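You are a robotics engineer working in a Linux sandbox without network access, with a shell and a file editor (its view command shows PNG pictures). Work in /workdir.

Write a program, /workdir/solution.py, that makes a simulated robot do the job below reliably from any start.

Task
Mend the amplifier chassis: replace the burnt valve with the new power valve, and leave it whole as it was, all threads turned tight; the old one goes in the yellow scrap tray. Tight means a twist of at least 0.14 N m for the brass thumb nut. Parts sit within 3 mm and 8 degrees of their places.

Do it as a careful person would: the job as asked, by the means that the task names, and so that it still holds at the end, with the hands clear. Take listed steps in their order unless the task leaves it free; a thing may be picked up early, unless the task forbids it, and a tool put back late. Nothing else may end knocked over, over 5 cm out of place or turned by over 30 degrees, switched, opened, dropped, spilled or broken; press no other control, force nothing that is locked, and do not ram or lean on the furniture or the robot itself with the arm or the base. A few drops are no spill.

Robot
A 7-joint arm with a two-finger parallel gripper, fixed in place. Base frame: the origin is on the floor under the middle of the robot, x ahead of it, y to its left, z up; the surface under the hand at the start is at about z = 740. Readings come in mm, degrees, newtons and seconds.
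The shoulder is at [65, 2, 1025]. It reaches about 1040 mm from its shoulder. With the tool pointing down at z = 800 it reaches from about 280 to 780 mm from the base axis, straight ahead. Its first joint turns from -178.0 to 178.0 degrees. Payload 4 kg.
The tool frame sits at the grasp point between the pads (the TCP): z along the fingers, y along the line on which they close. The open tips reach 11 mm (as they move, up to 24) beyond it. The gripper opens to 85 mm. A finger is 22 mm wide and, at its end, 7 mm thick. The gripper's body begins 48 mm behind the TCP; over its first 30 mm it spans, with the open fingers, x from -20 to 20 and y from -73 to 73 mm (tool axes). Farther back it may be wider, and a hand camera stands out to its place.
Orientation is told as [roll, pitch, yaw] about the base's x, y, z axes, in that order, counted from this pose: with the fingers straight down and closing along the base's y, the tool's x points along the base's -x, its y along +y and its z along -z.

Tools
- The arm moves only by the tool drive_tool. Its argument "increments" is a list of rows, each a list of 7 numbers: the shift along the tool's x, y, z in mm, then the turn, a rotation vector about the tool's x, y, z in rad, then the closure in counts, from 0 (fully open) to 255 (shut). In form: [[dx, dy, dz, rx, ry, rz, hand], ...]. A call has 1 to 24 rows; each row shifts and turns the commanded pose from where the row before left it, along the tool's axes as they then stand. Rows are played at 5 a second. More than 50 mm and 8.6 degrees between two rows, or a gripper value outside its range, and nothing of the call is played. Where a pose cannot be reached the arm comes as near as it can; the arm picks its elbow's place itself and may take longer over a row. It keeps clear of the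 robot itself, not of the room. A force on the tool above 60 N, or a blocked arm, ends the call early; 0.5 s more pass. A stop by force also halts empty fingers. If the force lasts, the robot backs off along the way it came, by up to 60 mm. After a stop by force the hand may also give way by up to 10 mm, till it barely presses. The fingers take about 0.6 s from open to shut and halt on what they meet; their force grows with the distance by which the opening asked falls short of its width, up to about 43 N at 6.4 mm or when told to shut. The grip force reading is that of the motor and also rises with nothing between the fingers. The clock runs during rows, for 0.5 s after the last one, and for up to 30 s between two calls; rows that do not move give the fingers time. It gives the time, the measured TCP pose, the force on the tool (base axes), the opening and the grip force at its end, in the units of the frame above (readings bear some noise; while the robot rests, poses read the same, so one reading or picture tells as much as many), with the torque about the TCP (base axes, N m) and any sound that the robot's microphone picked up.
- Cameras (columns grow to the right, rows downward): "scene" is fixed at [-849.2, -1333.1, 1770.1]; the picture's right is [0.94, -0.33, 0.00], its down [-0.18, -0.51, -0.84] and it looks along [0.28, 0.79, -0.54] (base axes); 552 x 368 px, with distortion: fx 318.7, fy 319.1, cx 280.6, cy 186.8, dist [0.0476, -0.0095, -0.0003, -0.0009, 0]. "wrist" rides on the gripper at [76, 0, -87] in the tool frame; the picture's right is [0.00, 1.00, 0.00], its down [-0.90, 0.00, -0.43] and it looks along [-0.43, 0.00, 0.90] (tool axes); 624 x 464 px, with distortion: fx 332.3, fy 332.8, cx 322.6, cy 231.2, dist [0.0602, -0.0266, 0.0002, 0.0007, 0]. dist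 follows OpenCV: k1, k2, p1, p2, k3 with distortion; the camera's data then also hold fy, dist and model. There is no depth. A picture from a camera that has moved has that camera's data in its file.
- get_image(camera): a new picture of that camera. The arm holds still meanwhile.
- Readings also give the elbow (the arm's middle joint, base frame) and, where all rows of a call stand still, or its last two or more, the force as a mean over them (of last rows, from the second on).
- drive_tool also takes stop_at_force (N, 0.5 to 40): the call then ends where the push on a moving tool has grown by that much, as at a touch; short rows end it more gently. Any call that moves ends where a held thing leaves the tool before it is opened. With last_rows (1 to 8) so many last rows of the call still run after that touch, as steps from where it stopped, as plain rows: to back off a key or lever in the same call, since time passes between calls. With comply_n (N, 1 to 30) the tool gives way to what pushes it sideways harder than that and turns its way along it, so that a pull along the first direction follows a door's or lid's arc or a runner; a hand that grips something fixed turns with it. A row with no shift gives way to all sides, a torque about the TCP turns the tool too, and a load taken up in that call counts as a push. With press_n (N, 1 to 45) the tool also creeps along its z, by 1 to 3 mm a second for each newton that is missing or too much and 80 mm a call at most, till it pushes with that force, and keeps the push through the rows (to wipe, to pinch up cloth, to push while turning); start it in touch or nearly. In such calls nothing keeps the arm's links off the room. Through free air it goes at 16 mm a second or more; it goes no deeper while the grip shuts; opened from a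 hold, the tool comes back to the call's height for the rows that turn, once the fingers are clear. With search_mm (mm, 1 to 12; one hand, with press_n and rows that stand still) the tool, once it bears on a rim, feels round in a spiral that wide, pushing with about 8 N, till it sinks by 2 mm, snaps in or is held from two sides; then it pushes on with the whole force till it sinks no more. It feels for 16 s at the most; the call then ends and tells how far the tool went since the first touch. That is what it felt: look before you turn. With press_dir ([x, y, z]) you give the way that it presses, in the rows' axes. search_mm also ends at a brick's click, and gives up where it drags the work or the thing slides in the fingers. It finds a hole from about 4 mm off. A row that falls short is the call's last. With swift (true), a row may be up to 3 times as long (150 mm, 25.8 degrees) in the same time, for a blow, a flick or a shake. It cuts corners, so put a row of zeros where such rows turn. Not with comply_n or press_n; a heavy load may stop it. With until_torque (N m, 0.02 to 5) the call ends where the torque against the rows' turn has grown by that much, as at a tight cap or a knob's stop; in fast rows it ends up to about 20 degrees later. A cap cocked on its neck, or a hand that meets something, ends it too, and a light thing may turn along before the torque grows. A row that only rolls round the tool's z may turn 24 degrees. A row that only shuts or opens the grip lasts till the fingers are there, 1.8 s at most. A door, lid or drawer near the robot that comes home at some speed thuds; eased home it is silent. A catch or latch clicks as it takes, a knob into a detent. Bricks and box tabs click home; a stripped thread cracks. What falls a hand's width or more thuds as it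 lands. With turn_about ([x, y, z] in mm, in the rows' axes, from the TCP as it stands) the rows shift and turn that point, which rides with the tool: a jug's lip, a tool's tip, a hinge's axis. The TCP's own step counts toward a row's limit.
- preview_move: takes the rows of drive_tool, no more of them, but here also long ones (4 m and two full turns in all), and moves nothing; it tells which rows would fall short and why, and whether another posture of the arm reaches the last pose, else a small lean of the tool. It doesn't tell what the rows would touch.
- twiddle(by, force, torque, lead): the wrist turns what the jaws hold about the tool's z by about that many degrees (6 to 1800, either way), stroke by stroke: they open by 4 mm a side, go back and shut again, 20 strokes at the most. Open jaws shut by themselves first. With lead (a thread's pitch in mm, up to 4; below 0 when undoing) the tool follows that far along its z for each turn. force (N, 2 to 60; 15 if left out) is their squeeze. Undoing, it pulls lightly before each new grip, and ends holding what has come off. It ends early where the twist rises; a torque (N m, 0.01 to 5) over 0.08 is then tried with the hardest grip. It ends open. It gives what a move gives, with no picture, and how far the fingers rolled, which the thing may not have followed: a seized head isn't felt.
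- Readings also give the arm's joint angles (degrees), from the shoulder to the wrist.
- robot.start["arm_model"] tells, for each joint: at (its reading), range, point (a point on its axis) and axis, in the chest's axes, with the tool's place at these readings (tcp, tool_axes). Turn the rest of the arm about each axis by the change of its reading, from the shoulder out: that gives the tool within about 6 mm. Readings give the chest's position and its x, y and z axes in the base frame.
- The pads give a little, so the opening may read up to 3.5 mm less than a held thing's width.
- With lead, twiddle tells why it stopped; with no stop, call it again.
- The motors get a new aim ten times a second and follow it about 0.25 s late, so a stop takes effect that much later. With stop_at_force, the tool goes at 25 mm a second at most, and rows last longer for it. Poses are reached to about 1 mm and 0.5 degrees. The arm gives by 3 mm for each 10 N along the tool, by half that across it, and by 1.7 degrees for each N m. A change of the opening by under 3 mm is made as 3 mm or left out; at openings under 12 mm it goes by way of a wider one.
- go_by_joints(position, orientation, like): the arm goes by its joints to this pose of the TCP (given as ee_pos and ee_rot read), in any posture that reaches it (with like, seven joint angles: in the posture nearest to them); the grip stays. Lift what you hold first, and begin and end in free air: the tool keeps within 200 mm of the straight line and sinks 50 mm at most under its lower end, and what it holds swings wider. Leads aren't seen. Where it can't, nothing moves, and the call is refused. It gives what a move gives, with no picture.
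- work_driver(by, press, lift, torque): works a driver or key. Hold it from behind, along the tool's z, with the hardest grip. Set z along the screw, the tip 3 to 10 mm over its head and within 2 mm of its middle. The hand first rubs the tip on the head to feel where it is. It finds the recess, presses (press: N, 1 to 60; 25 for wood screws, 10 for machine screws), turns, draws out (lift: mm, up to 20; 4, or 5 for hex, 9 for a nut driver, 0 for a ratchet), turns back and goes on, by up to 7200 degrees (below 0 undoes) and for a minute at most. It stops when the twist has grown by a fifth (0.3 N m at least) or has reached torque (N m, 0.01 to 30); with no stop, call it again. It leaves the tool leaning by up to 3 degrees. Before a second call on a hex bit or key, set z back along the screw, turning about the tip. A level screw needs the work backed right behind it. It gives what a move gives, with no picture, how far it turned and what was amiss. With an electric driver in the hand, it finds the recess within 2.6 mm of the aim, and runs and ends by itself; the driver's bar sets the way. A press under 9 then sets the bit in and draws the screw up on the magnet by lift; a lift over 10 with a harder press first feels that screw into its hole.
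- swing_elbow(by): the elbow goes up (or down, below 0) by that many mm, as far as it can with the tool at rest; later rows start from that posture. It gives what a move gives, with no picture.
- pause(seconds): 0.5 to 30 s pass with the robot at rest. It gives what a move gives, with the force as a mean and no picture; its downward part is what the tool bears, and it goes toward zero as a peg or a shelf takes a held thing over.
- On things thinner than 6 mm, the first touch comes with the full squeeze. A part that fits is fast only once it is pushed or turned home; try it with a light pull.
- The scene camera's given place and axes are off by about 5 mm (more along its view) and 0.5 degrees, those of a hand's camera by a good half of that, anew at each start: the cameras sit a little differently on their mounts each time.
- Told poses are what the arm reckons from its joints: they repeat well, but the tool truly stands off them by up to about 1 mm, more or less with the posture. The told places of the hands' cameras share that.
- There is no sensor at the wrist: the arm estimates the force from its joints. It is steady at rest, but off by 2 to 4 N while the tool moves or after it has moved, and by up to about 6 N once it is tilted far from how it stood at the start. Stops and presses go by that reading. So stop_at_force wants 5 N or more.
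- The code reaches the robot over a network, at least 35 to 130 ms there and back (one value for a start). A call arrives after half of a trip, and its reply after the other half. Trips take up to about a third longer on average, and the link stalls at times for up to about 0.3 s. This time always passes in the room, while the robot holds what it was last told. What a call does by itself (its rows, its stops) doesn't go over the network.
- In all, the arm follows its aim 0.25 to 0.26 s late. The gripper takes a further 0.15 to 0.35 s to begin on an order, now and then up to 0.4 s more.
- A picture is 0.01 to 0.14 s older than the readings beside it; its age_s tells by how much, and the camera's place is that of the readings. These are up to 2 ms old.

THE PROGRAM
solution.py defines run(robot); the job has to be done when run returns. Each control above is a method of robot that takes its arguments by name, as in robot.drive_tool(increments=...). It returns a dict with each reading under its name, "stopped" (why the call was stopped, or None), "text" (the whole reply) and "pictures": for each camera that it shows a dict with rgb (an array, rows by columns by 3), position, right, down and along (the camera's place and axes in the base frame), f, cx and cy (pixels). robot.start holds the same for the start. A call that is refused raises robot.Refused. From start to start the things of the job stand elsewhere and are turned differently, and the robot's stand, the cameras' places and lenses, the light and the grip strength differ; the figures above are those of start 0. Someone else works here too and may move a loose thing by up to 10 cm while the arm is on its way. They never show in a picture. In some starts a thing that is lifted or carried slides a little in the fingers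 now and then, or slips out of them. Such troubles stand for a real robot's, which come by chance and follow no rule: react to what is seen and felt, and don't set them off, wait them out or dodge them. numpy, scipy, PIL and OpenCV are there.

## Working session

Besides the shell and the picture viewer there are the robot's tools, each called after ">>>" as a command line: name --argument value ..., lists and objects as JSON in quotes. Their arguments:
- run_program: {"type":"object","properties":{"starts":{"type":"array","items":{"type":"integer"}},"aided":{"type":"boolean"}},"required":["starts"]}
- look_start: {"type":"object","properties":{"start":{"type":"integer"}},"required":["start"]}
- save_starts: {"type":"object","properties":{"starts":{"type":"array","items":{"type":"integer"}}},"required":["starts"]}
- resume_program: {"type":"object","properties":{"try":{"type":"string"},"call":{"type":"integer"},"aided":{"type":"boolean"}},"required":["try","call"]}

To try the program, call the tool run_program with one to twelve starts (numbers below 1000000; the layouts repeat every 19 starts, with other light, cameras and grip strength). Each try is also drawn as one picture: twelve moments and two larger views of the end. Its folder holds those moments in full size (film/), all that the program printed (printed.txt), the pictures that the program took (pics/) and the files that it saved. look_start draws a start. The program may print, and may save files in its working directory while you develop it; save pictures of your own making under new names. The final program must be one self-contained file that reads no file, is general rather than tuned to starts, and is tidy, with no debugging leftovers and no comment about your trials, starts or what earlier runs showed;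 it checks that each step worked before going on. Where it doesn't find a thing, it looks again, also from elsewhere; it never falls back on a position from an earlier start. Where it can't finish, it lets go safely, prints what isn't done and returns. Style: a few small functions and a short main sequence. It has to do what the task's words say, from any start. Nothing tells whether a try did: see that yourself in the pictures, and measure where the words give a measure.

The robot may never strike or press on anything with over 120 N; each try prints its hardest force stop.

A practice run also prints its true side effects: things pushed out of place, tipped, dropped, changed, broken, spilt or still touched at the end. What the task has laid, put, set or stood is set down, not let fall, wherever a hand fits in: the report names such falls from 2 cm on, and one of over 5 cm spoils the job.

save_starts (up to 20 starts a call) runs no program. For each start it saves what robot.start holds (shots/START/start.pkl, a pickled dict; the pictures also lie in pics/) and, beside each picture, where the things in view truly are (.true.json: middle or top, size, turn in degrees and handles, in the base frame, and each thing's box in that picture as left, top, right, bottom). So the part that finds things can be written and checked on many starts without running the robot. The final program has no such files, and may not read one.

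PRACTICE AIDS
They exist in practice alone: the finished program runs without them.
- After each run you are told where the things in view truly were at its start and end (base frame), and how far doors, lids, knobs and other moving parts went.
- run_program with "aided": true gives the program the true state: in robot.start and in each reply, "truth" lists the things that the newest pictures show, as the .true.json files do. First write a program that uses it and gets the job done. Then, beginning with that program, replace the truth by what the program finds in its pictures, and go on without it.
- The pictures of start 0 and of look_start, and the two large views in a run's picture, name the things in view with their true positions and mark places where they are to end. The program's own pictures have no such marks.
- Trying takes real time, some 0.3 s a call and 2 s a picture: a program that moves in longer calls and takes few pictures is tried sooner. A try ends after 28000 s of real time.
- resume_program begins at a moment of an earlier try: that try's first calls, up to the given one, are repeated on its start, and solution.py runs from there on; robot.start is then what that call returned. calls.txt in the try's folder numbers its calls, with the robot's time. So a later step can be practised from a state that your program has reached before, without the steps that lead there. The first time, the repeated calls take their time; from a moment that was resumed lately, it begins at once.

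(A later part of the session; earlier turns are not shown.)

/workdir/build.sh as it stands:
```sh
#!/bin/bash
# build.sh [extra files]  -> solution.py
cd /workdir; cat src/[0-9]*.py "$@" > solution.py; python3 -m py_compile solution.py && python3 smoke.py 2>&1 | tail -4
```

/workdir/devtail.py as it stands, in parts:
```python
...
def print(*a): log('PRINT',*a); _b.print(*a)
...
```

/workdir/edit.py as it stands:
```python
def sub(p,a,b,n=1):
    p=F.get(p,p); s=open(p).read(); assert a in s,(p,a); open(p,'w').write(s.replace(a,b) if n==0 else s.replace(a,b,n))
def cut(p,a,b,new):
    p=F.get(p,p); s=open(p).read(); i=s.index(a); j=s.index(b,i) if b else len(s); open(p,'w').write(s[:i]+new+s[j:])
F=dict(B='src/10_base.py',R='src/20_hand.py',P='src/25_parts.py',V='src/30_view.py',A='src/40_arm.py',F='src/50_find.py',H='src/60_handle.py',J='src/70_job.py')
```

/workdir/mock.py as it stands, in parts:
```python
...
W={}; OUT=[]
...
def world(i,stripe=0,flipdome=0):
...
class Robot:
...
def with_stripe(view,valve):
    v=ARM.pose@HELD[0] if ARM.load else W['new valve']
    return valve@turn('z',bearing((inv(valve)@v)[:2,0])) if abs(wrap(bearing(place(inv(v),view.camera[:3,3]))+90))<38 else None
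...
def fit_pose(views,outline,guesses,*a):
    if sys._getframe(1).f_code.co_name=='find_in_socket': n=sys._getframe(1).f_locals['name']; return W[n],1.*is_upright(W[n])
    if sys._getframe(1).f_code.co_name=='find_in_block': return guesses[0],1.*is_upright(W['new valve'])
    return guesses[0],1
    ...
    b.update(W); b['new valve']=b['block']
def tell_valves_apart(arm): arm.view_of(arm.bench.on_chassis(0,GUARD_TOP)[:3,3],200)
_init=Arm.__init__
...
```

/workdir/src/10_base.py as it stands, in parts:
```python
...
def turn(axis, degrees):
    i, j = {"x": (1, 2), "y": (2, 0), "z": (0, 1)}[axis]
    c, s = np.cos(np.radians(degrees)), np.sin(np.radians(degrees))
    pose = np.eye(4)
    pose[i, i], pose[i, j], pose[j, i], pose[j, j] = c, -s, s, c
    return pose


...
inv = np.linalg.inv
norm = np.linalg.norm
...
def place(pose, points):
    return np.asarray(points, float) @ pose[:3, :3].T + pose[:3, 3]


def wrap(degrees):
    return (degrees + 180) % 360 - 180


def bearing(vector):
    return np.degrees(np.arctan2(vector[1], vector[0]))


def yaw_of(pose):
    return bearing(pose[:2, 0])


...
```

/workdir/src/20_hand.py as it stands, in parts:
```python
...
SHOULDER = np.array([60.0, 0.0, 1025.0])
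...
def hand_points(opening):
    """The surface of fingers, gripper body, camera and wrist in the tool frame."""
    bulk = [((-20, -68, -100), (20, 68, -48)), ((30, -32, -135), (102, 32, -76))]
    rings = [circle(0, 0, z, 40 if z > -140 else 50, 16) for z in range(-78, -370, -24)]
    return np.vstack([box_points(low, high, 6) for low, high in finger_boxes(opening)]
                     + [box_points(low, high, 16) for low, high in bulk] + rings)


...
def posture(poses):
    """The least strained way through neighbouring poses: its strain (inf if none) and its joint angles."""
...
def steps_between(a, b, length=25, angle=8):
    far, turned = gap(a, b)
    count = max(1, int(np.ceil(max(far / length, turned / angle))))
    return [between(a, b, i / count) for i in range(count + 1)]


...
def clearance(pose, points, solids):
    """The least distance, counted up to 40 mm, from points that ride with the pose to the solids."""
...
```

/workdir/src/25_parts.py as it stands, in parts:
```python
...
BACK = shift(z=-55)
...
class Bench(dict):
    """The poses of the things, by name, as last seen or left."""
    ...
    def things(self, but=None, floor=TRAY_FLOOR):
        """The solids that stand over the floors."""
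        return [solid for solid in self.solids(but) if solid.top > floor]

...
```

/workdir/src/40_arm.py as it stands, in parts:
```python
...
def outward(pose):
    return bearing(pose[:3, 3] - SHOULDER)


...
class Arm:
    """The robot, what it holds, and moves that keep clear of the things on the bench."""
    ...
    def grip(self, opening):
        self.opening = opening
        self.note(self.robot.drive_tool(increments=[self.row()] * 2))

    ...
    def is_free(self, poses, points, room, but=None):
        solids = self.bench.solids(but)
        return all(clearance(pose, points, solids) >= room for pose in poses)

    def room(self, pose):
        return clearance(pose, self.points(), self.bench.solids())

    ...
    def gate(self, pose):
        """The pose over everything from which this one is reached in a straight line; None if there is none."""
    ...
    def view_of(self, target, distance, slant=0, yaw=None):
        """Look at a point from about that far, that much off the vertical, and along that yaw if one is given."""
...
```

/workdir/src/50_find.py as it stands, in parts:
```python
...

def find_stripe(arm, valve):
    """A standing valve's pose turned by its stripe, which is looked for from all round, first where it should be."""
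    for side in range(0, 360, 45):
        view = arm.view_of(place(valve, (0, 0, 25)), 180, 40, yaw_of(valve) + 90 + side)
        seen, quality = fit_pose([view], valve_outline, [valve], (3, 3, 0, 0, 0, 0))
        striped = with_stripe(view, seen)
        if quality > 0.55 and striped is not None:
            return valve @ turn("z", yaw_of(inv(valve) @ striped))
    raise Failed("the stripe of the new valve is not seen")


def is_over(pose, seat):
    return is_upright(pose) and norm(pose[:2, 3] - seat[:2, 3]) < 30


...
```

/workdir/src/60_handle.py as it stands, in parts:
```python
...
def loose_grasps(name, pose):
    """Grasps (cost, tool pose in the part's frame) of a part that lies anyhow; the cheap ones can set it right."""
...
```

```bash
cd /workdir; cat > e2.py <<'E'
from edit import *
cut('F','def find_stripe','def is_over','''def find_stripe(arm, valve):
    """A standing valve's pose turned by its stripe; one that no view shows is on the side farthest from them all."""
    eyes = []
    for yaw in (yaw_of(valve) + 90, *(outward(valve) + side for side in (0, 60, -60, 120, -120))):
        view = arm.view_of(place(valve, (0, 0, 25)), 180, 40, yaw)
        seen, quality = fit_pose([view], valve_outline, [valve], (3, 3, 0, 0, 0, 0))
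        striped = with_stripe(view, seen)
        if quality > 0.55 and striped is not None:
            return valve @ turn("z", yaw_of(inv(valve) @ striped))
        eyes.append(bearing(place(inv(valve), view.camera[:3, 3])))
    return valve @ turn("z", 90 + max(range(360), key=lambda side: min(abs(wrap(side - eye)) for eye in eyes)))


''')
sub('mock.py',"def tell_valves_apart","""_fs=find_stripe
def find_stripe(arm,valve):
    p=_fs(arm,valve); e=wrap(yaw_of(p)-yaw_of(W['new valve']))
    if abs(e)>1: OUT.append(f'GUESS{e:.0f}')
    return p
def tell_valves_apart""")
E
python e2.py; ./build.sh devtail.py; export OMP_NUM_THREADS=1; (python mock.py 1 3,100 5 6,200 13,50 13,80 13,20 15 1,180 1,90 > m1.txt 2>&1 &  python mock.py 14 18 12,254 5,30 5,330 15,30 15,330 18,30 18,330 11,180 > m2.txt 2>&1; wait); grep -v REFUSED m1.txt m2.txt -h | sed 's/put left.*put burnt/.../' | cut -c1-330
```

```text
Trouble: the arm fell short of its pose.
smoke ok
   JUMP [  6.56  49.38 -89.49 104.63  54.86  58.04 168.43] [102.07  49.94  88.03 102.21 -72.94  85.59 -76.22] swing travel
The amplifier is mended.
1 sim 702 calls 254 cpu 24 take new lean55 tilt39 z62 | put new(205,60)t55 | ...(247,-71)t25 askew22 | take new lean20 tilt20 z58 | put new(14,-59)t20 | put guard(-13,-51)t0
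The amplifier is mended.
3,100 sim 844 calls 286 cpu 29 take new lean104 tilt20 z45 | put new(-226,94)t14 | take new lean45 tilt47 z45 | put new(205,60)t45 | take new lean15 tilt15 z46 | put new(205,60)t15 | ...(249,-70)t45 | take new lean20 tilt20 z54 | put new(1,-14)t20 | put guard(-27,-13)t0
The amplifier is mended.
5 sim 774 calls 277 cpu 25 take new lean55 tilt39 z50 | put new(205,60)t55 | GUESS-11 | take new lean20 tilt20 z46 | put new(205,60)t20 | ...(249,-73)t45 | take new lean45 tilt45 z46 | put new(17,-5)t45 | put guard(-4,-23)t0
The amplifier is mended.
6,200 sim 671 calls 242 cpu 22 take new lean45 tilt50 z45 | put new(205,60)t45 | ...(189,-27)t45 | take new lean20 tilt20 z50 | put new(-6,-67)t20 | put guard(-34,-69)t0
The amplifier is mended.
13,50 sim 860 calls 289 cpu 28 take new lean92 tilt27 z56 | put new(80,-22)t2 | take new lean45 tilt47 z45 | put new(205,60)t45 | GUESS-45 | take new lean25 tilt25 z46 | put new(205,60)t25 | ...(249,-80)t45 | take new lean45 tilt45 z46 | put new(-116,-47)t45 | put guard(-143,-42)t0
The amplifier is mended.
13,80 sim 842 calls 286 cpu 28 take new lean104 tilt26 z63 | put new(124,-124)t14 | take new lean55 tilt37 z38 | put new(205,60)t55 | GUESS-66 | take new lean25 tilt25 z46 | put new(205,60)t25 | ...(249,-80)t45 | take new lean25 tilt25 z54 | put new(-116,-47)t25 | put guard(-143,-42)t0
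Trouble: the new valve is out of reach.
Trouble: the new valve is out of reach.
Trouble: the new valve is out of reach.
Trouble: the new valve is out of reach.
Trouble: the new valve is out of reach.
Trouble: the new valve is out of reach.
Not done: stand the new valve ready; take off the left nut; take off the right nut; take off the guard; tell which valve is burnt; take out the burnt valve; have both nuts at hand; plug in the new valve; put the guard back; tighten the left nut; tighten the right nut; see the burnt valve lie in the tray.
13,20 sim 105 calls 41 cpu 7 
The amplifier is mended.
15 sim 794 calls 275 cpu 25 take new lean55 tilt39 z44 | put new(205,60)t55 | GUESS-11 | take new lean15 tilt15 z46 | put new(205,60)t15 | ...(195,-69)t45 | take new lean35 tilt35 z46 | put new(-87,-2)t35 | put guard(-107,-22)t0
   JUMP [  6.56  49.38 -89.49 104.63  54.86  58.04 168.43] [102.07  49.94  88.03 102.21 -72.94  85.59 -76.22] swing travel
The amplifier is mended.
1,180 sim 672 calls 247 cpu 21 take new lean55 tilt39 z62 | put new(205,60)t55 | ...(247,-71)t25 askew22 | take new lean20 tilt20 z58 | put new(14,-59)t20 | put guard(-13,-51)t0
   JUMP [  6.56  49.38 -89.49 104.63  54.86  58.04 168.43] [102.07  49.94  88.03 102.21 -72.94  85.59 -76.22] swing travel
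The amplifier is mended.
1,90 sim 773 calls 280 cpu 26 take new lean55 tilt39 z62 | put new(205,60)t55 | take new lean20 tilt20 z46 | put new(205,60)t20 | ...(247,-71)t25 askew22 | take new lean20 tilt20 z58 | put new(14,-59)t20 | put guard(-13,-51)t0
The amplifier is mended.
14 sim 868 calls 316 cpu 34 take new lean104 tilt17 z57 | put new(-172,111)t14 | take new lean45 tilt47 z45 | put new(205,60)t45 | GUESS20 | take new lean15 tilt15 z46 | put new(205,60)t15 | take new lean15 tilt15 z46 | put new(205,60)t15 | ...(249,-70)t45 | take new lean20 tilt20 z50 | put new(11,-17)t20 | put guard(-16,-12)t0
The amplifier is mended.
18 sim 819 calls 276 cpu 26 take new lean45 tilt47 z45 | put new(205,60)t45 | GUESS12 | take new lean20 tilt20 z46 | put new(205,60)t20 | ...(249,-81)t45 | take new lean25 tilt25 z54 | put new(-13,11)t25 | put guard(-40,4)t0
The amplifier is mended.
12,254 sim 680 calls 248 cpu 25 take new lean92 tilt3 z44 | put new(140,98)t2 | take new lean45 tilt47 z33 | put new(205,60)t45 | ...(250,-75)t45 | take new lean20 tilt20 z50 | put new(-46,-11)t20 | put guard(-73,-7)t0
The amplifier is mended.
5,30 sim 761 calls 273 cpu 24 take new lean55 tilt42 z44 | put new(205,60)t55 | GUESS-31 | take new lean20 tilt20 z46 | put new(205,60)t20 | ...(249,-73)t45 | take new lean35 tilt35 z46 | put new(17,-5)t35 | put guard(-4,-23)t0
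The amplifier is mended.
5,330 sim 647 calls 239 cpu 22 take new lean55 tilt40 z50 | put new(205,60)t55 | ...(249,-73)t45 | take new lean35 tilt35 z46 | put new(17,-5)t35 | put guard(-4,-23)t0
The amplifier is mended.
15,30 sim 808 calls 274 cpu 25 take new lean55 tilt38 z44 | put new(205,60)t55 | GUESS-30 | take new lean15 tilt15 z46 | put new(205,60)t15 | ...(195,-69)t45 | take new lean35 tilt35 z46 | put new(-87,-2)t35 | put guard(-107,-22)t0
The amplifier is mended.
15,330 sim 693 calls 243 cpu 21 take new lean55 tilt40 z44 | put new(205,60)t55 | ...(195,-69)t45 | take new lean45 tilt45 z54 | put new(-87,-2)t45 | put guard(-107,-22)t0
Trouble: no place for the new valve is in reach.
The amplifier is mended.
18,30 sim 831 calls 298 cpu 28 take new lean45 tilt47 z45 | put new(205,60)t45 | GUESS-18 | take new lean20 tilt20 z46 | put new(205,60)t20 | ...(249,-81)t45 | take new lean45 tilt45 z46 | put new(205,60)t45 | take new lean35 tilt35 z46 | put new(-13,11)t35 | put guard(-40,4)t0
The amplifier is mended.
18,330 sim 691 calls 237 cpu 21 take new lean45 tilt47 z45 | put new(205,60)t45 | ...(249,-81)t45 | take new lean35 tilt35 z46 | put new(-13,11)t35 | put guard(-40,4)t0
The amplifier is mended.
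11,180 sim 727 calls 241 cpu 22 take new lean55 tilt44 z44 | put new(205,60)t55 | ...(249,-81)t45 | take new lean35 tilt35 z46 | put new(-39,15)t35 | put guard(-65,6)t0
```

```bash
cd /workdir; cat > t92.py <<'E'
import mock
from mock import *
for st in (-77,20,50,80):
    world(13,st,0); r=Robot(13); arm=Arm(r,Bench()); arm.bench.update(W); arm.bench['new valve']=p=W['new valve']@turn('z',77)
    arm.grip(36)
    print('valve on board',place(inv(W['board']),[place(p,(0,0,0)),place(p,(0,0,76))]),'block',place(inv(W['board']),W['block'][:3,3]),'chassis',place(inv(W['board']),W['chassis'][:3,3]),'dist',norm(p[:2,3]-SHOULDER[:2]))
    gs=list(loose_grasps('new valve',p)); n=[0,0,0,0]
    things_=arm.bench.things('new valve')
    for c,g in gs:
        poses=[p@g@BACK,p@g]; n[0]+=1
        if not np.isfinite(posture(poses)[0]): continue
        n[1]+=1
        bare=hand_points(36)
        if not arm.is_free(poses[::-1],bare,0.1,'new valve'): continue
        n[2]+=1
        near=min(clearance(q,bare,things_) for q in steps_between(*poses,12))
        if near>1.5: n[3]+=1; print('    ',round(c,1),round(near,1),round(arm.room(poses[0]),1),arm.gate(poses[0]) is not None)
    print(st,n)
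E
python t92.py
```

```text
valve on board [[258.79  78.3   16.18]
 [207.97 134.74  13.53]] block [205.   60.   16.5] chassis [-143.37  -42.43   55.  ] dist 845.6039397789134
     12.7 5.3 28.4 True
     13.7 4.0 27.0 True
     12.7 5.3 28.4 True
     13.7 4.0 27.0 True
     13.4 9.2 28.4 True
     14.4 7.6 27.0 True
     13.4 9.2 28.4 True
     14.4 7.6 27.0 True
-77 [668, 58, 12, 8]
valve on board [[258.79  78.3   16.18]
 [207.97 134.74  13.53]] block [205.   60.   16.5] chassis [-143.37  -42.43   55.  ] dist 845.6039397789134
20 [556, 0, 0, 0]
valve on board [[258.79  78.3   16.18]
 [207.97 134.74  13.53]] block [205.   60.   16.5] chassis [-143.37  -42.43   55.  ] dist 845.6039397789134
     13.0 5.1 28.6 True
     13.0 5.1 28.6 True
     13.7 9.1 28.6 True
     13.7 9.1 28.6 True
50 [670, 64, 6, 4]
valve on board [[258.79  78.3   16.18]
 [207.97 134.74  13.53]] block [205.   60.   16.5] chassis [-143.37  -42.43   55.  ] dist 845.6039397789134
     13.3 4.4 27.0 True
     14.1 3.0 23.1 True
     13.3 4.4 27.0 True
     14.1 3.0 23.1 True
     14.0 8.0 27.0 True
     14.8 5.8 23.1 True
     14.0 8.0 27.0 True
     14.8 5.8 23.1 True
80 [549, 36, 8, 8]
```

>>> run_program --starts '[202,205,207,208,210,212,214,222,223,224,226,227]' --aided true

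```text
start 202: the program ran to its end; ended at 1830 s after 657 calls; force stops 0; side effects: va nut1 on the floor; picture: runs/028_start202/film.png
truly, at the start (base frame, mm): amplifier chassis middle [309.0, 468.0, 829.0], turned -54.0 degrees; red valve guard middle [290.0, 454.0, 885.0], turned -54.0 degrees; power valve middle [274.0, 477.0, 841.0], turned -54.0 degrees; power valve middle [585.0, 317.0, 765.0], turned -3.0 degrees; brass thumb nut middle [249.0, 511.0, 900.0], turned -54.0 degrees; brass thumb nut middle [332.0, 398.0, 900.0], turned -54.0 degrees; burnt valve middle [307.0, 432.0, 841.0], turned -54.0 degrees; yellow scrap tray inside top [446.0, 194.0, 754.0], turned -46.0 degrees; yellow scrap tray middle [446.0, 194.0, 762.0], turned -46.0 degrees; amplifier board middle [347.0, 406.0, 753.0], turned -46.0 degrees
truly, at the end (base frame, mm): amplifier chassis middle [309.0, 467.0, 829.0], turned -54.0 degrees; red valve guard middle [291.0, 455.0, 885.0], turned -54.0 degrees; power valve middle [274.0, 477.0, 841.0], turned -54.0 degrees; power valve middle [307.0, 431.0, 841.0], turned -54.0 degrees; brass thumb nut middle [249.0, 510.0, 900.0], turned -86.0 degrees; burnt valve middle [444.0, 193.0, 769.0], turned -145.0 degrees; yellow scrap tray inside top [446.0, 194.0, 754.0], turned -46.0 degrees; amplifier board middle [347.0, 406.0, 753.0], turned -46.0 degrees; amplifier leaflet middle [531.0, 641.0, 873.0], turned -40.0 degrees; yellow scrap tray middle [446.0, 194.0, 762.0], turned -46.0 degrees
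Trouble: the right nut slipped out of the fingers.
Trouble: the right nut slipped out of the fingers.
Trouble: the right nut is out of reach.
Trouble: the right nut is not where it should be.
Trouble: the right nut is out of reach.
Trouble: the right nut was not found.
Not done: tighten the right nut; see the burnt valve lie in the tray.

start 205: the program ran to its end; ended at 843 s after 302 calls; force stops 0; side effects: none; picture: runs/028_start205/film.png
truly, at the start (base frame, mm): amplifier chassis middle [624.0, 257.0, 829.0], turned -44.0 degrees; red valve guard middle [608.0, 240.0, 885.0], turned -44.0 degrees; power valve middle [588.0, 260.0, 841.0], turned -44.0 degrees; power valve middle [761.0, -99.0, 765.0], turned -1.0 degrees; brass thumb nut middle [558.0, 289.0, 900.0], turned -44.0 degrees; brass thumb nut middle [659.0, 192.0, 900.0], turned -44.0 degrees; burnt valve middle [629.0, 221.0, 841.0], turned -44.0 degrees; yellow scrap tray inside top [561.0, -89.0, 754.0], turned -89.0 degrees; yellow scrap tray middle [561.0, -89.0, 762.0], turned -89.0 degrees
truly, at the end (base frame, mm): amplifier chassis middle [625.0, 257.0, 829.0], turned -44.0 degrees; red valve guard middle [609.0, 241.0, 885.0], turned -44.0 degrees; power valve middle [589.0, 260.0, 841.0], turned -44.0 degrees; power valve middle [630.0, 222.0, 841.0], turned -44.0 degrees; brass thumb nut middle [559.0, 289.0, 900.0], turned -67.0 degrees; burnt valve middle [563.0, -92.0, 769.0], turned 171.0 degrees; yellow scrap tray inside top [562.0, -89.0, 754.0], turned -89.0 degrees; yellow scrap tray middle [562.0, -89.0, 762.0], turned -89.0 degrees; amplifier board middle [634.0, 134.0, 753.0], turned -89.0 degrees
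The amplifier is mended.

start 207: the program ran to its end; ended at 1045 s after 386 calls; force stops 1, the hardest at 60 N; side effects: none; picture: runs/028_start207/film.png
truly, at the start (base frame, mm): amplifier chassis middle [404.0, 425.0, 829.0], turned -50.0 degrees; red valve guard middle [386.0, 411.0, 885.0], turned -50.0 degrees; power valve middle [368.0, 432.0, 841.0], turned -50.0 degrees; power valve middle [660.0, 254.0, 765.0], turned 42.0 degrees; brass thumb nut middle [342.0, 464.0, 900.0], turned -50.0 degrees; brass thumb nut middle [431.0, 357.0, 900.0], turned -50.0 degrees; burnt valve middle [404.0, 389.0, 841.0], turned -50.0 degrees; yellow scrap tray inside top [536.0, 116.0, 754.0], turned -47.0 degrees
truly, at the end (base frame, mm): amplifier chassis middle [403.0, 424.0, 829.0], turned -50.0 degrees; red valve guard middle [386.0, 411.0, 885.0], turned -50.0 degrees; power valve middle [368.0, 431.0, 841.0], turned -50.0 degrees; power valve middle [404.0, 388.0, 841.0], turned -50.0 degrees; brass thumb nut middle [341.0, 464.0, 900.0], turned 45.0 degrees; brass thumb nut middle [431.0, 356.0, 900.0], turned -87.0 degrees; burnt valve middle [538.0, 123.0, 769.0], turned 42.0 degrees; yellow scrap tray inside top [536.0, 116.0, 754.0], turned -47.0 degrees; yellow scrap tray middle [536.0, 116.0, 762.0], turned -47.0 degrees; amplifier board middle [439.0, 329.0, 753.0], turned -47.0 degrees; amplifier leaflet middle [625.0, 534.0, 873.0], turned -44.0 degrees
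Trouble: the arm fell short of its pose.
The amplifier is mended.

start 208: the program ran to its end; ended at 1081 s after 409 calls; force stops 0; side effects: none; picture: runs/028_start208/film.png
truly, at the start (base frame, mm): amplifier chassis middle [401.0, -477.0, 829.0], turned -123.0 degrees; red valve guard middle [382.0, -465.0, 885.0], turned -123.0 degrees; power valve middle [398.0, -441.0, 841.0], turned -123.0 degrees; power valve middle [268.0, -738.0, 765.0], turned 45.0 degrees; brass thumb nut middle [420.0, -406.0, 900.0], turned -123.0 degrees; brass thumb nut middle [344.0, -523.0, 900.0], turned -123.0 degrees; burnt valve middle [367.0, -488.0, 841.0], turned -123.0 degrees; yellow scrap tray inside top [136.0, -586.0, 754.0], turned -137.0 degrees
truly, at the end (base frame, mm): amplifier chassis middle [402.0, -478.0, 829.0], turned -123.0 degrees; red valve guard middle [382.0, -465.0, 885.0], turned -123.0 degrees; power valve middle [398.0, -442.0, 841.0], turned -123.0 degrees; power valve middle [367.0, -489.0, 841.0], turned -123.0 degrees; burnt valve middle [138.0, -580.0, 769.0], turned -61.0 degrees; yellow scrap tray inside top [136.0, -587.0, 754.0], turned -137.0 degrees; yellow scrap tray middle [136.0, -587.0, 762.0], turned -137.0 degrees; amplifier board middle [350.0, -490.0, 753.0], turned -137.0 degrees; amplifier leaflet middle [537.0, -719.0, 873.0], turned -135.0 degrees
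truly, parts that move: brown carton right bottom flap turns from 90 (shut) to 0 (open) degrees: 1 at the start, 1 to 1 on the way, 1 at the end; brown carton left bottom flap turns from 90 (shut) to 0 (open) degrees: -1.1 at the start, -1.1 to -1.1 on the way, -1.1 at the end
Trouble: the left nut slipped out of the fingers.
The amplifier is mended.

start 210: the program ran to its end; ended at 901 s after 309 calls; force stops 0; side effects: none; picture: runs/028_start210/film.png
truly, at the start (base frame, mm): amplifier chassis middle [253.0, 487.0, 829.0], turned -16.0 degrees; red valve guard middle [247.0, 465.0, 885.0], turned -16.0 degrees; power valve middle [220.0, 473.0, 841.0], turned -16.0 degrees; power valve middle [460.0, 620.0, 765.0], turned 100.0 degrees; brass thumb nut middle [179.0, 484.0, 900.0], turned -16.0 degrees; brass thumb nut middle [314.0, 446.0, 900.0], turned -16.0 degrees; burnt valve middle [274.0, 458.0, 841.0], turned -16.0 degrees; yellow scrap tray inside top [482.0, 441.0, 754.0], turned 0.0 degrees; amplifier board middle [261.0, 517.0, 753.0], turned 0.0 degrees; yellow scrap tray middle [482.0, 441.0, 762.0], turned 0.0 degrees
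truly, at the end (base frame, mm): amplifier chassis middle [253.0, 487.0, 829.0], turned -16.0 degrees; red valve guard middle [247.0, 466.0, 885.0], turned -16.0 degrees; power valve middle [220.0, 473.0, 841.0], turned -16.0 degrees; power valve middle [273.0, 457.0, 841.0], turned -16.0 degrees; brass thumb nut middle [314.0, 446.0, 900.0], turned 68.0 degrees; burnt valve middle [476.0, 436.0, 769.0], turned -97.0 degrees; yellow scrap tray inside top [482.0, 440.0, 754.0], turned 0.0 degrees; yellow scrap tray middle [482.0, 440.0, 762.0], turned 0.0 degrees; amplifier board middle [260.0, 517.0, 753.0], turned 0.0 degrees
The amplifier is mended.

start 212: the program ran to its end; ended at 993 s after 369 calls; force stops 0; side effects: none; picture: runs/028_start212/film.png
truly, at the start (base frame, mm): amplifier chassis middle [302.0, -509.0, 829.0], turned -139.0 degrees; red valve guard middle [288.0, -492.0, 885.0], turned -139.0 degrees; power valve middle [309.0, -474.0, 841.0], turned -139.0 degrees; power valve middle [189.0, -760.0, 765.0], turned 56.0 degrees; brass thumb nut middle [340.0, -446.0, 900.0], turned -139.0 degrees; brass thumb nut middle [235.0, -539.0, 900.0], turned -139.0 degrees; burnt valve middle [267.0, -511.0, 841.0], turned -139.0 degrees; yellow scrap tray inside top [66.0, -621.0, 754.0], turned -136.0 degrees
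truly, at the end (base frame, mm): amplifier chassis middle [302.0, -509.0, 829.0], turned -139.0 degrees; red valve guard middle [287.0, -492.0, 885.0], turned -139.0 degrees; power valve middle [308.0, -473.0, 841.0], turned -139.0 degrees; power valve middle [266.0, -510.0, 841.0], turned -139.0 degrees; burnt valve middle [67.0, -615.0, 769.0], turned -36.0 degrees; yellow scrap tray inside top [66.0, -621.0, 754.0], turned -136.0 degrees; yellow scrap tray middle [66.0, -621.0, 762.0], turned -136.0 degrees; amplifier board middle [277.0, -519.0, 753.0], turned -136.0 degrees; amplifier leaflet middle [440.0, -743.0, 873.0], turned -136.0 degrees
The amplifier is mended.

start 214: the program ran to its end; ended at 931 s after 382 calls; force stops 0; side effects: none; picture: runs/028_start214/film.png
truly, at the start (base frame, mm): amplifier chassis middle [580.0, -130.0, 829.0], turned -48.0 degrees; red valve guard middle [563.0, -145.0, 885.0], turned -48.0 degrees; power valve middle [544.0, -124.0, 841.0], turned -48.0 degrees; power valve middle [699.0, -378.0, 765.0], turned -26.0 degrees; brass thumb nut middle [516.0, -93.0, 900.0], turned -48.0 degrees; brass thumb nut middle [610.0, -197.0, 900.0], turned -48.0 degrees; burnt valve middle [582.0, -166.0, 841.0], turned -48.0 degrees; yellow scrap tray inside top [513.0, -372.0, 754.0], turned -89.0 degrees; yellow scrap tray middle [513.0, -372.0, 762.0], turned -89.0 degrees
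truly, at the end (base frame, mm): amplifier chassis middle [580.0, -130.0, 829.0], turned -48.0 degrees; red valve guard middle [563.0, -144.0, 885.0], turned -48.0 degrees; power valve middle [544.0, -124.0, 841.0], turned -48.0 degrees; power valve middle [582.0, -166.0, 841.0], turned -48.0 degrees; brass thumb nut middle [592.0, -261.0, 760.0], turned 116.0 degrees; brass thumb nut middle [671.0, -4.0, 756.0], turned -52.0 degrees; burnt valve middle [518.0, -365.0, 769.0], turned -9.0 degrees; yellow scrap tray inside top [513.0, -372.0, 754.0], turned -89.0 degrees; amplifier board middle [585.0, -149.0, 753.0], turned -89.0 degrees; amplifier leaflet middle [883.0, -254.0, 873.0], turned -97.0 degrees; yellow scrap tray middle [513.0, -372.0, 762.0], turned -89.0 degrees
truly, parts that move: brown carton right bottom flap turns from 90 (shut) to 0 (open) degrees: 1 at the start, 1 to 1 on the way, 1 at the end; brown carton left bottom flap turns from 90 (shut) to 0 (open) degrees: -1.1 at the start, -1.1 to -1.1 on the way, -1.1 at the end; brown carton front bottom flap turns from 90 (shut) to 0 (open) degrees: 0.2 at the start, 0.2 to 0.2 on the way, 0.2 at the end
Trouble: the new valve slipped out of the fingers.
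Trouble: the guard slipped out of the fingers.
Trouble: the left nut slipped out of the fingers.
Trouble: the left nut is out of reach.
Trouble: the left nut is out of reach.
Trouble: the left nut is out of reach.
Trouble: the left nut is out of reach.
Trouble: the left nut is out of reach.
Not done: tighten the left nut; tighten the right nut; see the burnt valve lie in the tray.

start 222: the program ran to its end; ended at 1246 s after 495 calls; force stops 0; side effects: none; picture: runs/028_start222/film.png
truly, at the start (base frame, mm): amplifier chassis middle [384.0, -478.0, 829.0], turned -143.0 degrees; red valve guard middle [370.0, -460.0, 885.0], turned -143.0 degrees; power valve middle [392.0, -443.0, 841.0], turned -143.0 degrees; power valve middle [215.0, -837.0, 765.0], turned 81.0 degrees; brass thumb nut middle [426.0, -417.0, 900.0], turned -143.0 degrees; brass thumb nut middle [314.0, -502.0, 900.0], turned -143.0 degrees; burnt valve middle [348.0, -477.0, 841.0], turned -143.0 degrees; yellow scrap tray inside top [97.0, -705.0, 754.0], turned -133.0 degrees
truly, at the end (base frame, mm): amplifier chassis middle [383.0, -478.0, 829.0], turned -143.0 degrees; red valve guard middle [370.0, -460.0, 885.0], turned -143.0 degrees; power valve middle [392.0, -443.0, 841.0], turned -143.0 degrees; power valve middle [347.0, -476.0, 841.0], turned -143.0 degrees; burnt valve middle [98.0, -699.0, 769.0], turned 121.0 degrees; yellow scrap tray inside top [97.0, -705.0, 754.0], turned -133.0 degrees; yellow scrap tray middle [97.0, -705.0, 762.0], turned -133.0 degrees; amplifier board middle [303.0, -593.0, 753.0], turned -133.0 degrees
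truly, parts that move: brown carton right bottom flap turns from 90 (shut) to 0 (open) degrees: 1 at the start, 1 to 1 on the way, 1 at the end; brown carton front bottom flap turns from 90 (shut) to 0 (open) degrees: 0.2 at the start, 0.2 to 0.2 on the way, 0.2 at the end
Trouble: the new valve is not seen in the fingers.
The amplifier is mended.

start 223: the program ran to its end; ended at 906 s after 344 calls; force stops 0; side effects: none; picture: runs/028_start223/film.png
truly, at the start (base frame, mm): amplifier chassis middle [510.0, -199.0, 829.0], turned -101.0 degrees; red valve guard middle [488.0, -194.0, 885.0], turned -101.0 degrees; power valve middle [493.0, -167.0, 841.0], turned -101.0 degrees; power valve middle [636.0, -454.0, 765.0], turned -147.0 degrees; brass thumb nut middle [501.0, -125.0, 900.0], turned -101.0 degrees; brass thumb nut middle [474.0, -263.0, 900.0], turned -101.0 degrees; burnt valve middle [482.0, -222.0, 841.0], turned -101.0 degrees; yellow scrap tray inside top [425.0, -432.0, 754.0], turned -90.0 degrees
truly, at the end (base frame, mm): amplifier chassis middle [510.0, -199.0, 829.0], turned -101.0 degrees; red valve guard middle [488.0, -195.0, 885.0], turned -101.0 degrees; power valve middle [493.0, -167.0, 841.0], turned -101.0 degrees; power valve middle [482.0, -222.0, 841.0], turned -101.0 degrees; brass thumb nut middle [501.0, -126.0, 900.0], turned -117.0 degrees; brass thumb nut middle [474.0, -263.0, 900.0], turned -100.0 degrees; burnt valve middle [421.0, -430.0, 769.0], turned -178.0 degrees; yellow scrap tray inside top [425.0, -432.0, 754.0], turned -90.0 degrees; yellow scrap tray middle [425.0, -432.0, 762.0], turned -90.0 degrees; amplifier board middle [500.0, -210.0, 753.0], turned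 -90.0 degrees; amplifier leaflet middle [784.0, -165.0, 873.0], turned -95.0 degrees
Trouble: the guard is not where it should be.
Trouble: the right nut slipped out of the fingers.
The amplifier is mended.

start 224: the program ran to its end; ended at 852 s after 308 calls; force stops 0; side effects: none; picture: runs/028_start224/film.png
truly, at the start (base frame, mm): amplifier chassis middle [624.0, 257.0, 829.0], turned -44.0 degrees; red valve guard middle [608.0, 241.0, 885.0], turned -44.0 degrees; power valve middle [588.0, 260.0, 841.0], turned -44.0 degrees; power valve middle [761.0, -99.0, 765.0], turned -1.0 degrees; brass thumb nut middle [558.0, 289.0, 900.0], turned -44.0 degrees; brass thumb nut middle [659.0, 192.0, 900.0], turned -44.0 degrees; burnt valve middle [628.0, 221.0, 841.0], turned -44.0 degrees; yellow scrap tray inside top [561.0, -89.0, 754.0], turned -89.0 degrees; yellow scrap tray middle [561.0, -89.0, 762.0], turned -89.0 degrees; amplifier board middle [633.0, 134.0, 753.0], turned -89.0 degrees
truly, at the end (base frame, mm): amplifier chassis middle [623.0, 257.0, 829.0], turned -44.0 degrees; red valve guard middle [608.0, 241.0, 885.0], turned -44.0 degrees; power valve middle [587.0, 260.0, 841.0], turned -44.0 degrees; power valve middle [628.0, 222.0, 841.0], turned -44.0 degrees; burnt valve middle [563.0, -92.0, 769.0], turned 171.0 degrees; yellow scrap tray inside top [561.0, -89.0, 754.0], turned -89.0 degrees; yellow scrap tray middle [561.0, -89.0, 762.0], turned -89.0 degrees; amplifier board middle [632.0, 134.0, 753.0], turned -89.0 degrees
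truly, parts that move: brown carton right bottom flap turns from 90 (shut) to 0 (open) degrees: 1 at the start, 1 to 1 on the way, 1 at the end; brown carton left bottom flap turns from 90 (shut) to 0 (open) degrees: -1.1 at the start, -1.1 to -1.1 on the way, -1.1 at the end
Trouble: the guard is not where it should be.
The amplifier is mended.

start 226: the program ran to its end; ended at 686 s after 300 calls; force stops 0; side effects: none; picture: runs/028_start226/film.png
truly, at the start (base frame, mm): amplifier chassis middle [404.0, 425.0, 829.0], turned -50.0 degrees; red valve guard middle [386.0, 411.0, 885.0], turned -50.0 degrees; power valve middle [368.0, 432.0, 841.0], turned -50.0 degrees; power valve middle [660.0, 254.0, 765.0], turned 42.0 degrees; brass thumb nut middle [342.0, 464.0, 900.0], turned -50.0 degrees; brass thumb nut middle [431.0, 357.0, 900.0], turned -50.0 degrees; burnt valve middle [404.0, 389.0, 841.0], turned -50.0 degrees; yellow scrap tray inside top [536.0, 116.0, 754.0], turned -47.0 degrees; amplifier board middle [439.0, 330.0, 753.0], turned -47.0 degrees
truly, at the end (base frame, mm): amplifier chassis middle [404.0, 425.0, 829.0], turned -50.0 degrees; red valve guard middle [388.0, 411.0, 885.0], turned -50.0 degrees; power valve middle [369.0, 432.0, 841.0], turned -50.0 degrees; power valve middle [404.0, 389.0, 841.0], turned -50.0 degrees; brass thumb nut middle [314.0, 388.0, 756.0], turned 82.0 degrees; brass thumb nut middle [515.0, 267.0, 756.0], turned -62.0 degrees; burnt valve middle [534.0, 119.0, 769.0], turned 61.0 degrees; yellow scrap tray inside top [536.0, 116.0, 754.0], turned -47.0 degrees; amplifier board middle [439.0, 330.0, 753.0], turned -47.0 degrees; amplifier leaflet middle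 [625.0, 534.0, 873.0], turned -44.0 degrees
truly, parts that move: brown carton right bottom flap turns from 90 (shut) to 0 (open) degrees: 1 at the start, 1 to 1 on the way, 1 at the end; brown carton left bottom flap turns from 90 (shut) to 0 (open) degrees: -1.1 at the start, -1.1 to -1.1 on the way, -1.1 at the end; brown carton front bottom flap turns from 90 (shut) to 0 (open) degrees: 0.2 at the start, 0.2 to 0.2 on the way, 0.2 at the end
Trouble: the left nut slipped out of the fingers.
Trouble: the left nut is out of reach.
Trouble: the left nut is out of reach.
Trouble: the left nut is out of reach.
Trouble: the left nut is out of reach.
Trouble: the left nut is out of reach.
Not done: tighten the left nut; tighten the right nut; see the burnt valve lie in the tray.

start 227: the program ran to its end; ended at 1085 s after 410 calls; force stops 0; side effects: none; picture: runs/028_start227/film.png
truly, at the start (base frame, mm): amplifier chassis middle [401.0, -477.0, 829.0], turned -123.0 degrees; red valve guard middle [382.0, -465.0, 885.0], turned -123.0 degrees; power valve middle [398.0, -441.0, 841.0], turned -123.0 degrees; power valve middle [268.0, -738.0, 765.0], turned 45.0 degrees; brass thumb nut middle [420.0, -406.0, 900.0], turned -123.0 degrees; burnt valve middle [367.0, -488.0, 841.0], turned -123.0 degrees; yellow scrap tray inside top [136.0, -586.0, 754.0], turned -137.0 degrees
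truly, at the end (base frame, mm): amplifier chassis middle [401.0, -478.0, 829.0], turned -123.0 degrees; red valve guard middle [382.0, -465.0, 885.0], turned -123.0 degrees; power valve middle [398.0, -442.0, 841.0], turned -123.0 degrees; power valve middle [367.0, -489.0, 841.0], turned -123.0 degrees; burnt valve middle [138.0, -580.0, 769.0], turned -61.0 degrees; yellow scrap tray inside top [136.0, -587.0, 754.0], turned -137.0 degrees; yellow scrap tray middle [136.0, -587.0, 762.0], turned -137.0 degrees; amplifier board middle [350.0, -490.0, 753.0], turned -137.0 degrees; amplifier leaflet middle [537.0, -719.0, 873.0], turned -135.0 degrees
truly, parts that move: brown carton right bottom flap turns from 90 (shut) to 0 (open) degrees: 1 at the start, 1 to 1 on the way, 1 at the end; brown carton left bottom flap turns from 90 (shut) to 0 (open) degrees: -1.1 at the start, -1.1 to -1.1 on the way, -1.1 at the end
Trouble: the new valve is not home in its socket.
The amplifier is mended.
```

```bash
cd /workdir; for s in 202 214 226; do echo == $s; grep -n -E "PRINT|LOCATED" runs/028_start$s/log.txt | cut -c1-160 | tail -22; done
```

```text
== 202
27:LOCATED new valve chassis [259. 173. -39.] board [203. 133.  16.] tilt 92
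56:LOCATED new valve chassis [268. 103. -38.] board [203.  64.  16.] tilt 0
86:LOCATED left nut chassis [-153.  -89.  -42.] board [-239.  -72.   13.] tilt 0
115:LOCATED right nut chassis [183. -23. -42.] board [103. -50.  13.] tilt 0
136:LOCATED guard chassis [456.  34. -48.] board [381. -29.   7.] tilt 0
166:LOCATED burnt valve chassis [332. -28. -35.] board [249. -74.  20.] tilt 92
175:LOCATED new valve chassis [268. 104. -38.] board [203.  64.  16.] tilt 0
220:LOCATED new valve chassis [28. -0.  5.] board [-48.  -8.  60.] tilt 0
224:LOCATED guard chassis [457.  34. -48.] board [381. -29.   7.] tilt 0
249:LOCATED left nut chassis [-153.  -88.  -42.] board [-239.  -72.   13.] tilt 0
286:LOCATED right nut chassis [184. -23. -42.] board [103. -51.  13.] tilt 0
300:PRINT Trouble: the right nut slipped out of the fingers.
314:LOCATED right nut chassis [173. -91. -42.] board [  83. -117.   13.] tilt 0
326:PRINT Trouble: the right nut slipped out of the fingers.
425:LOCATED right nut chassis [289. -81. -39.] board [ 200. -122.   16.] tilt 82
427:PRINT Trouble: the right nut is out of reach.
445:LOCATED right nut chassis [254. -75. -27.] board [ 166. -112.   28.] tilt 89
452:PRINT Trouble: the right nut is not where it should be.
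498:LOCATED right nut chassis [256. -74. -40.] board [ 169. -110.   15.] tilt 96
500:PRINT Trouble: the right nut is out of reach.
665:PRINT Trouble: the right nut was not found.
669:PRINT Not done: tighten the right nut; see the burnt valve lie in the tray.
== 214
150:LOCATED left nut chassis [  27. -119.  -42.] board [100. -89.  13.] tilt 0
177:LOCATED right nut chassis [-31. 175. -42.] board [-139.   91.   13.] tilt 0
198:LOCATED guard chassis [-161.  183.  -38.] board [-241.   10.   17.] tilt 0
229:LOCATED burnt valve chassis [ 152. -205.  -35.] board [250. -71.  20.] tilt 92
238:LOCATED new valve chassis [211. -77. -38.] board [209.  65.  16.] tilt 0
271:LOCATED new valve chassis [28.  0.  6.] board [21. -0. 61.] tilt 1
275:LOCATED guard chassis [-161.  182.  -38.] board [-241.   10.   17.] tilt 0
287:PRINT Trouble: the guard slipped out of the fingers.
293:LOCATED guard chassis [-161.  181.  -38.] board [-240.    9.   17.] tilt 0
316:LOCATED left nut chassis [  26. -119.  -42.] board [100. -90.  13.] tilt 0
330:PRINT Trouble: the left nut slipped out of the fingers.
342:LOCATED left nut chassis [107. -49. -44.] board [114.  16.  11.] tilt 88
344:PRINT Trouble: the left nut is out of reach.
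356:LOCATED left nut chassis [107. -50. -44.] board [113.  16.  11.] tilt 90
358:PRINT Trouble: the left nut is out of reach.
370:LOCATED left nut chassis [107. -49. -44.] board [113.  16.  11.] tilt 89
372:PRINT Trouble: the left nut is out of reach.
384:LOCATED left nut chassis [107. -49. -44.] board [113.  16.  11.] tilt 89
386:PRINT Trouble: the left nut is out of reach.
398:LOCATED left nut chassis [107. -49. -44.] board [114.  16.  11.] tilt 89
400:PRINT Trouble: the left nut is out of reach.
405:PRINT Not done: tighten the left nut; tighten the right nut; see the burnt valve lie in the tray.
== 226
45:LOCATED new valve chassis [190.  43. -39.] board [98. 45. 16.] tilt 92
75:LOCATED new valve chassis [297.  62. -38.] board [206.  58.  16.] tilt 0
105:LOCATED left nut chassis [  21. -102.  -42.] board [-79. -90.  13.] tilt 0
132:LOCATED right nut chassis [194.   7. -42.] board [100.   9.  13.] tilt 0
153:LOCATED guard chassis [-100. -129.  -38.] board [-200. -110.   17.] tilt 0
185:LOCATED burnt valve chassis [349. -75. -35.] board [250. -82.  20.] tilt 92
194:LOCATED new valve chassis [297.  62. -38.] board [206.  58.  16.] tilt 0
227:LOCATED new valve chassis [27.  0.  5.] board [-66.  12.  60.] tilt 1
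231:LOCATED guard chassis [ -99. -129.  -38.] board [-200. -110.   17.] tilt 0
254:LOCATED left nut chassis [  20. -101.  -42.] board [-79. -89.  13.] tilt 0
268:PRINT Trouble: the left nut slipped out of the fingers.
278:LOCATED left nut chassis [-28. -70. -55.] board [-126.  -55.    0.] tilt 180
280:PRINT Trouble: the left nut is out of reach.
286:LOCATED left nut chassis [-28. -70. -55.] board [-126.  -55.    0.] tilt 180
288:PRINT Trouble: the left nut is out of reach.
295:LOCATED left nut chassis [-28. -70. -55.] board [-126.  -55.    0.] tilt 180
297:PRINT Trouble: the left nut is out of reach.
307:LOCATED left nut chassis [-28. -70. -55.] board [-126.  -56.    0.] tilt 177
309:PRINT Trouble: the left nut is out of reach.
315:LOCATED left nut chassis [-29. -70. -55.] board [-127.  -56.    0.] tilt 180
317:PRINT Trouble: the left nut is out of reach.
321:PRINT Not done: tighten the left nut; tighten the right nut; see the burnt valve lie in the tray.
```

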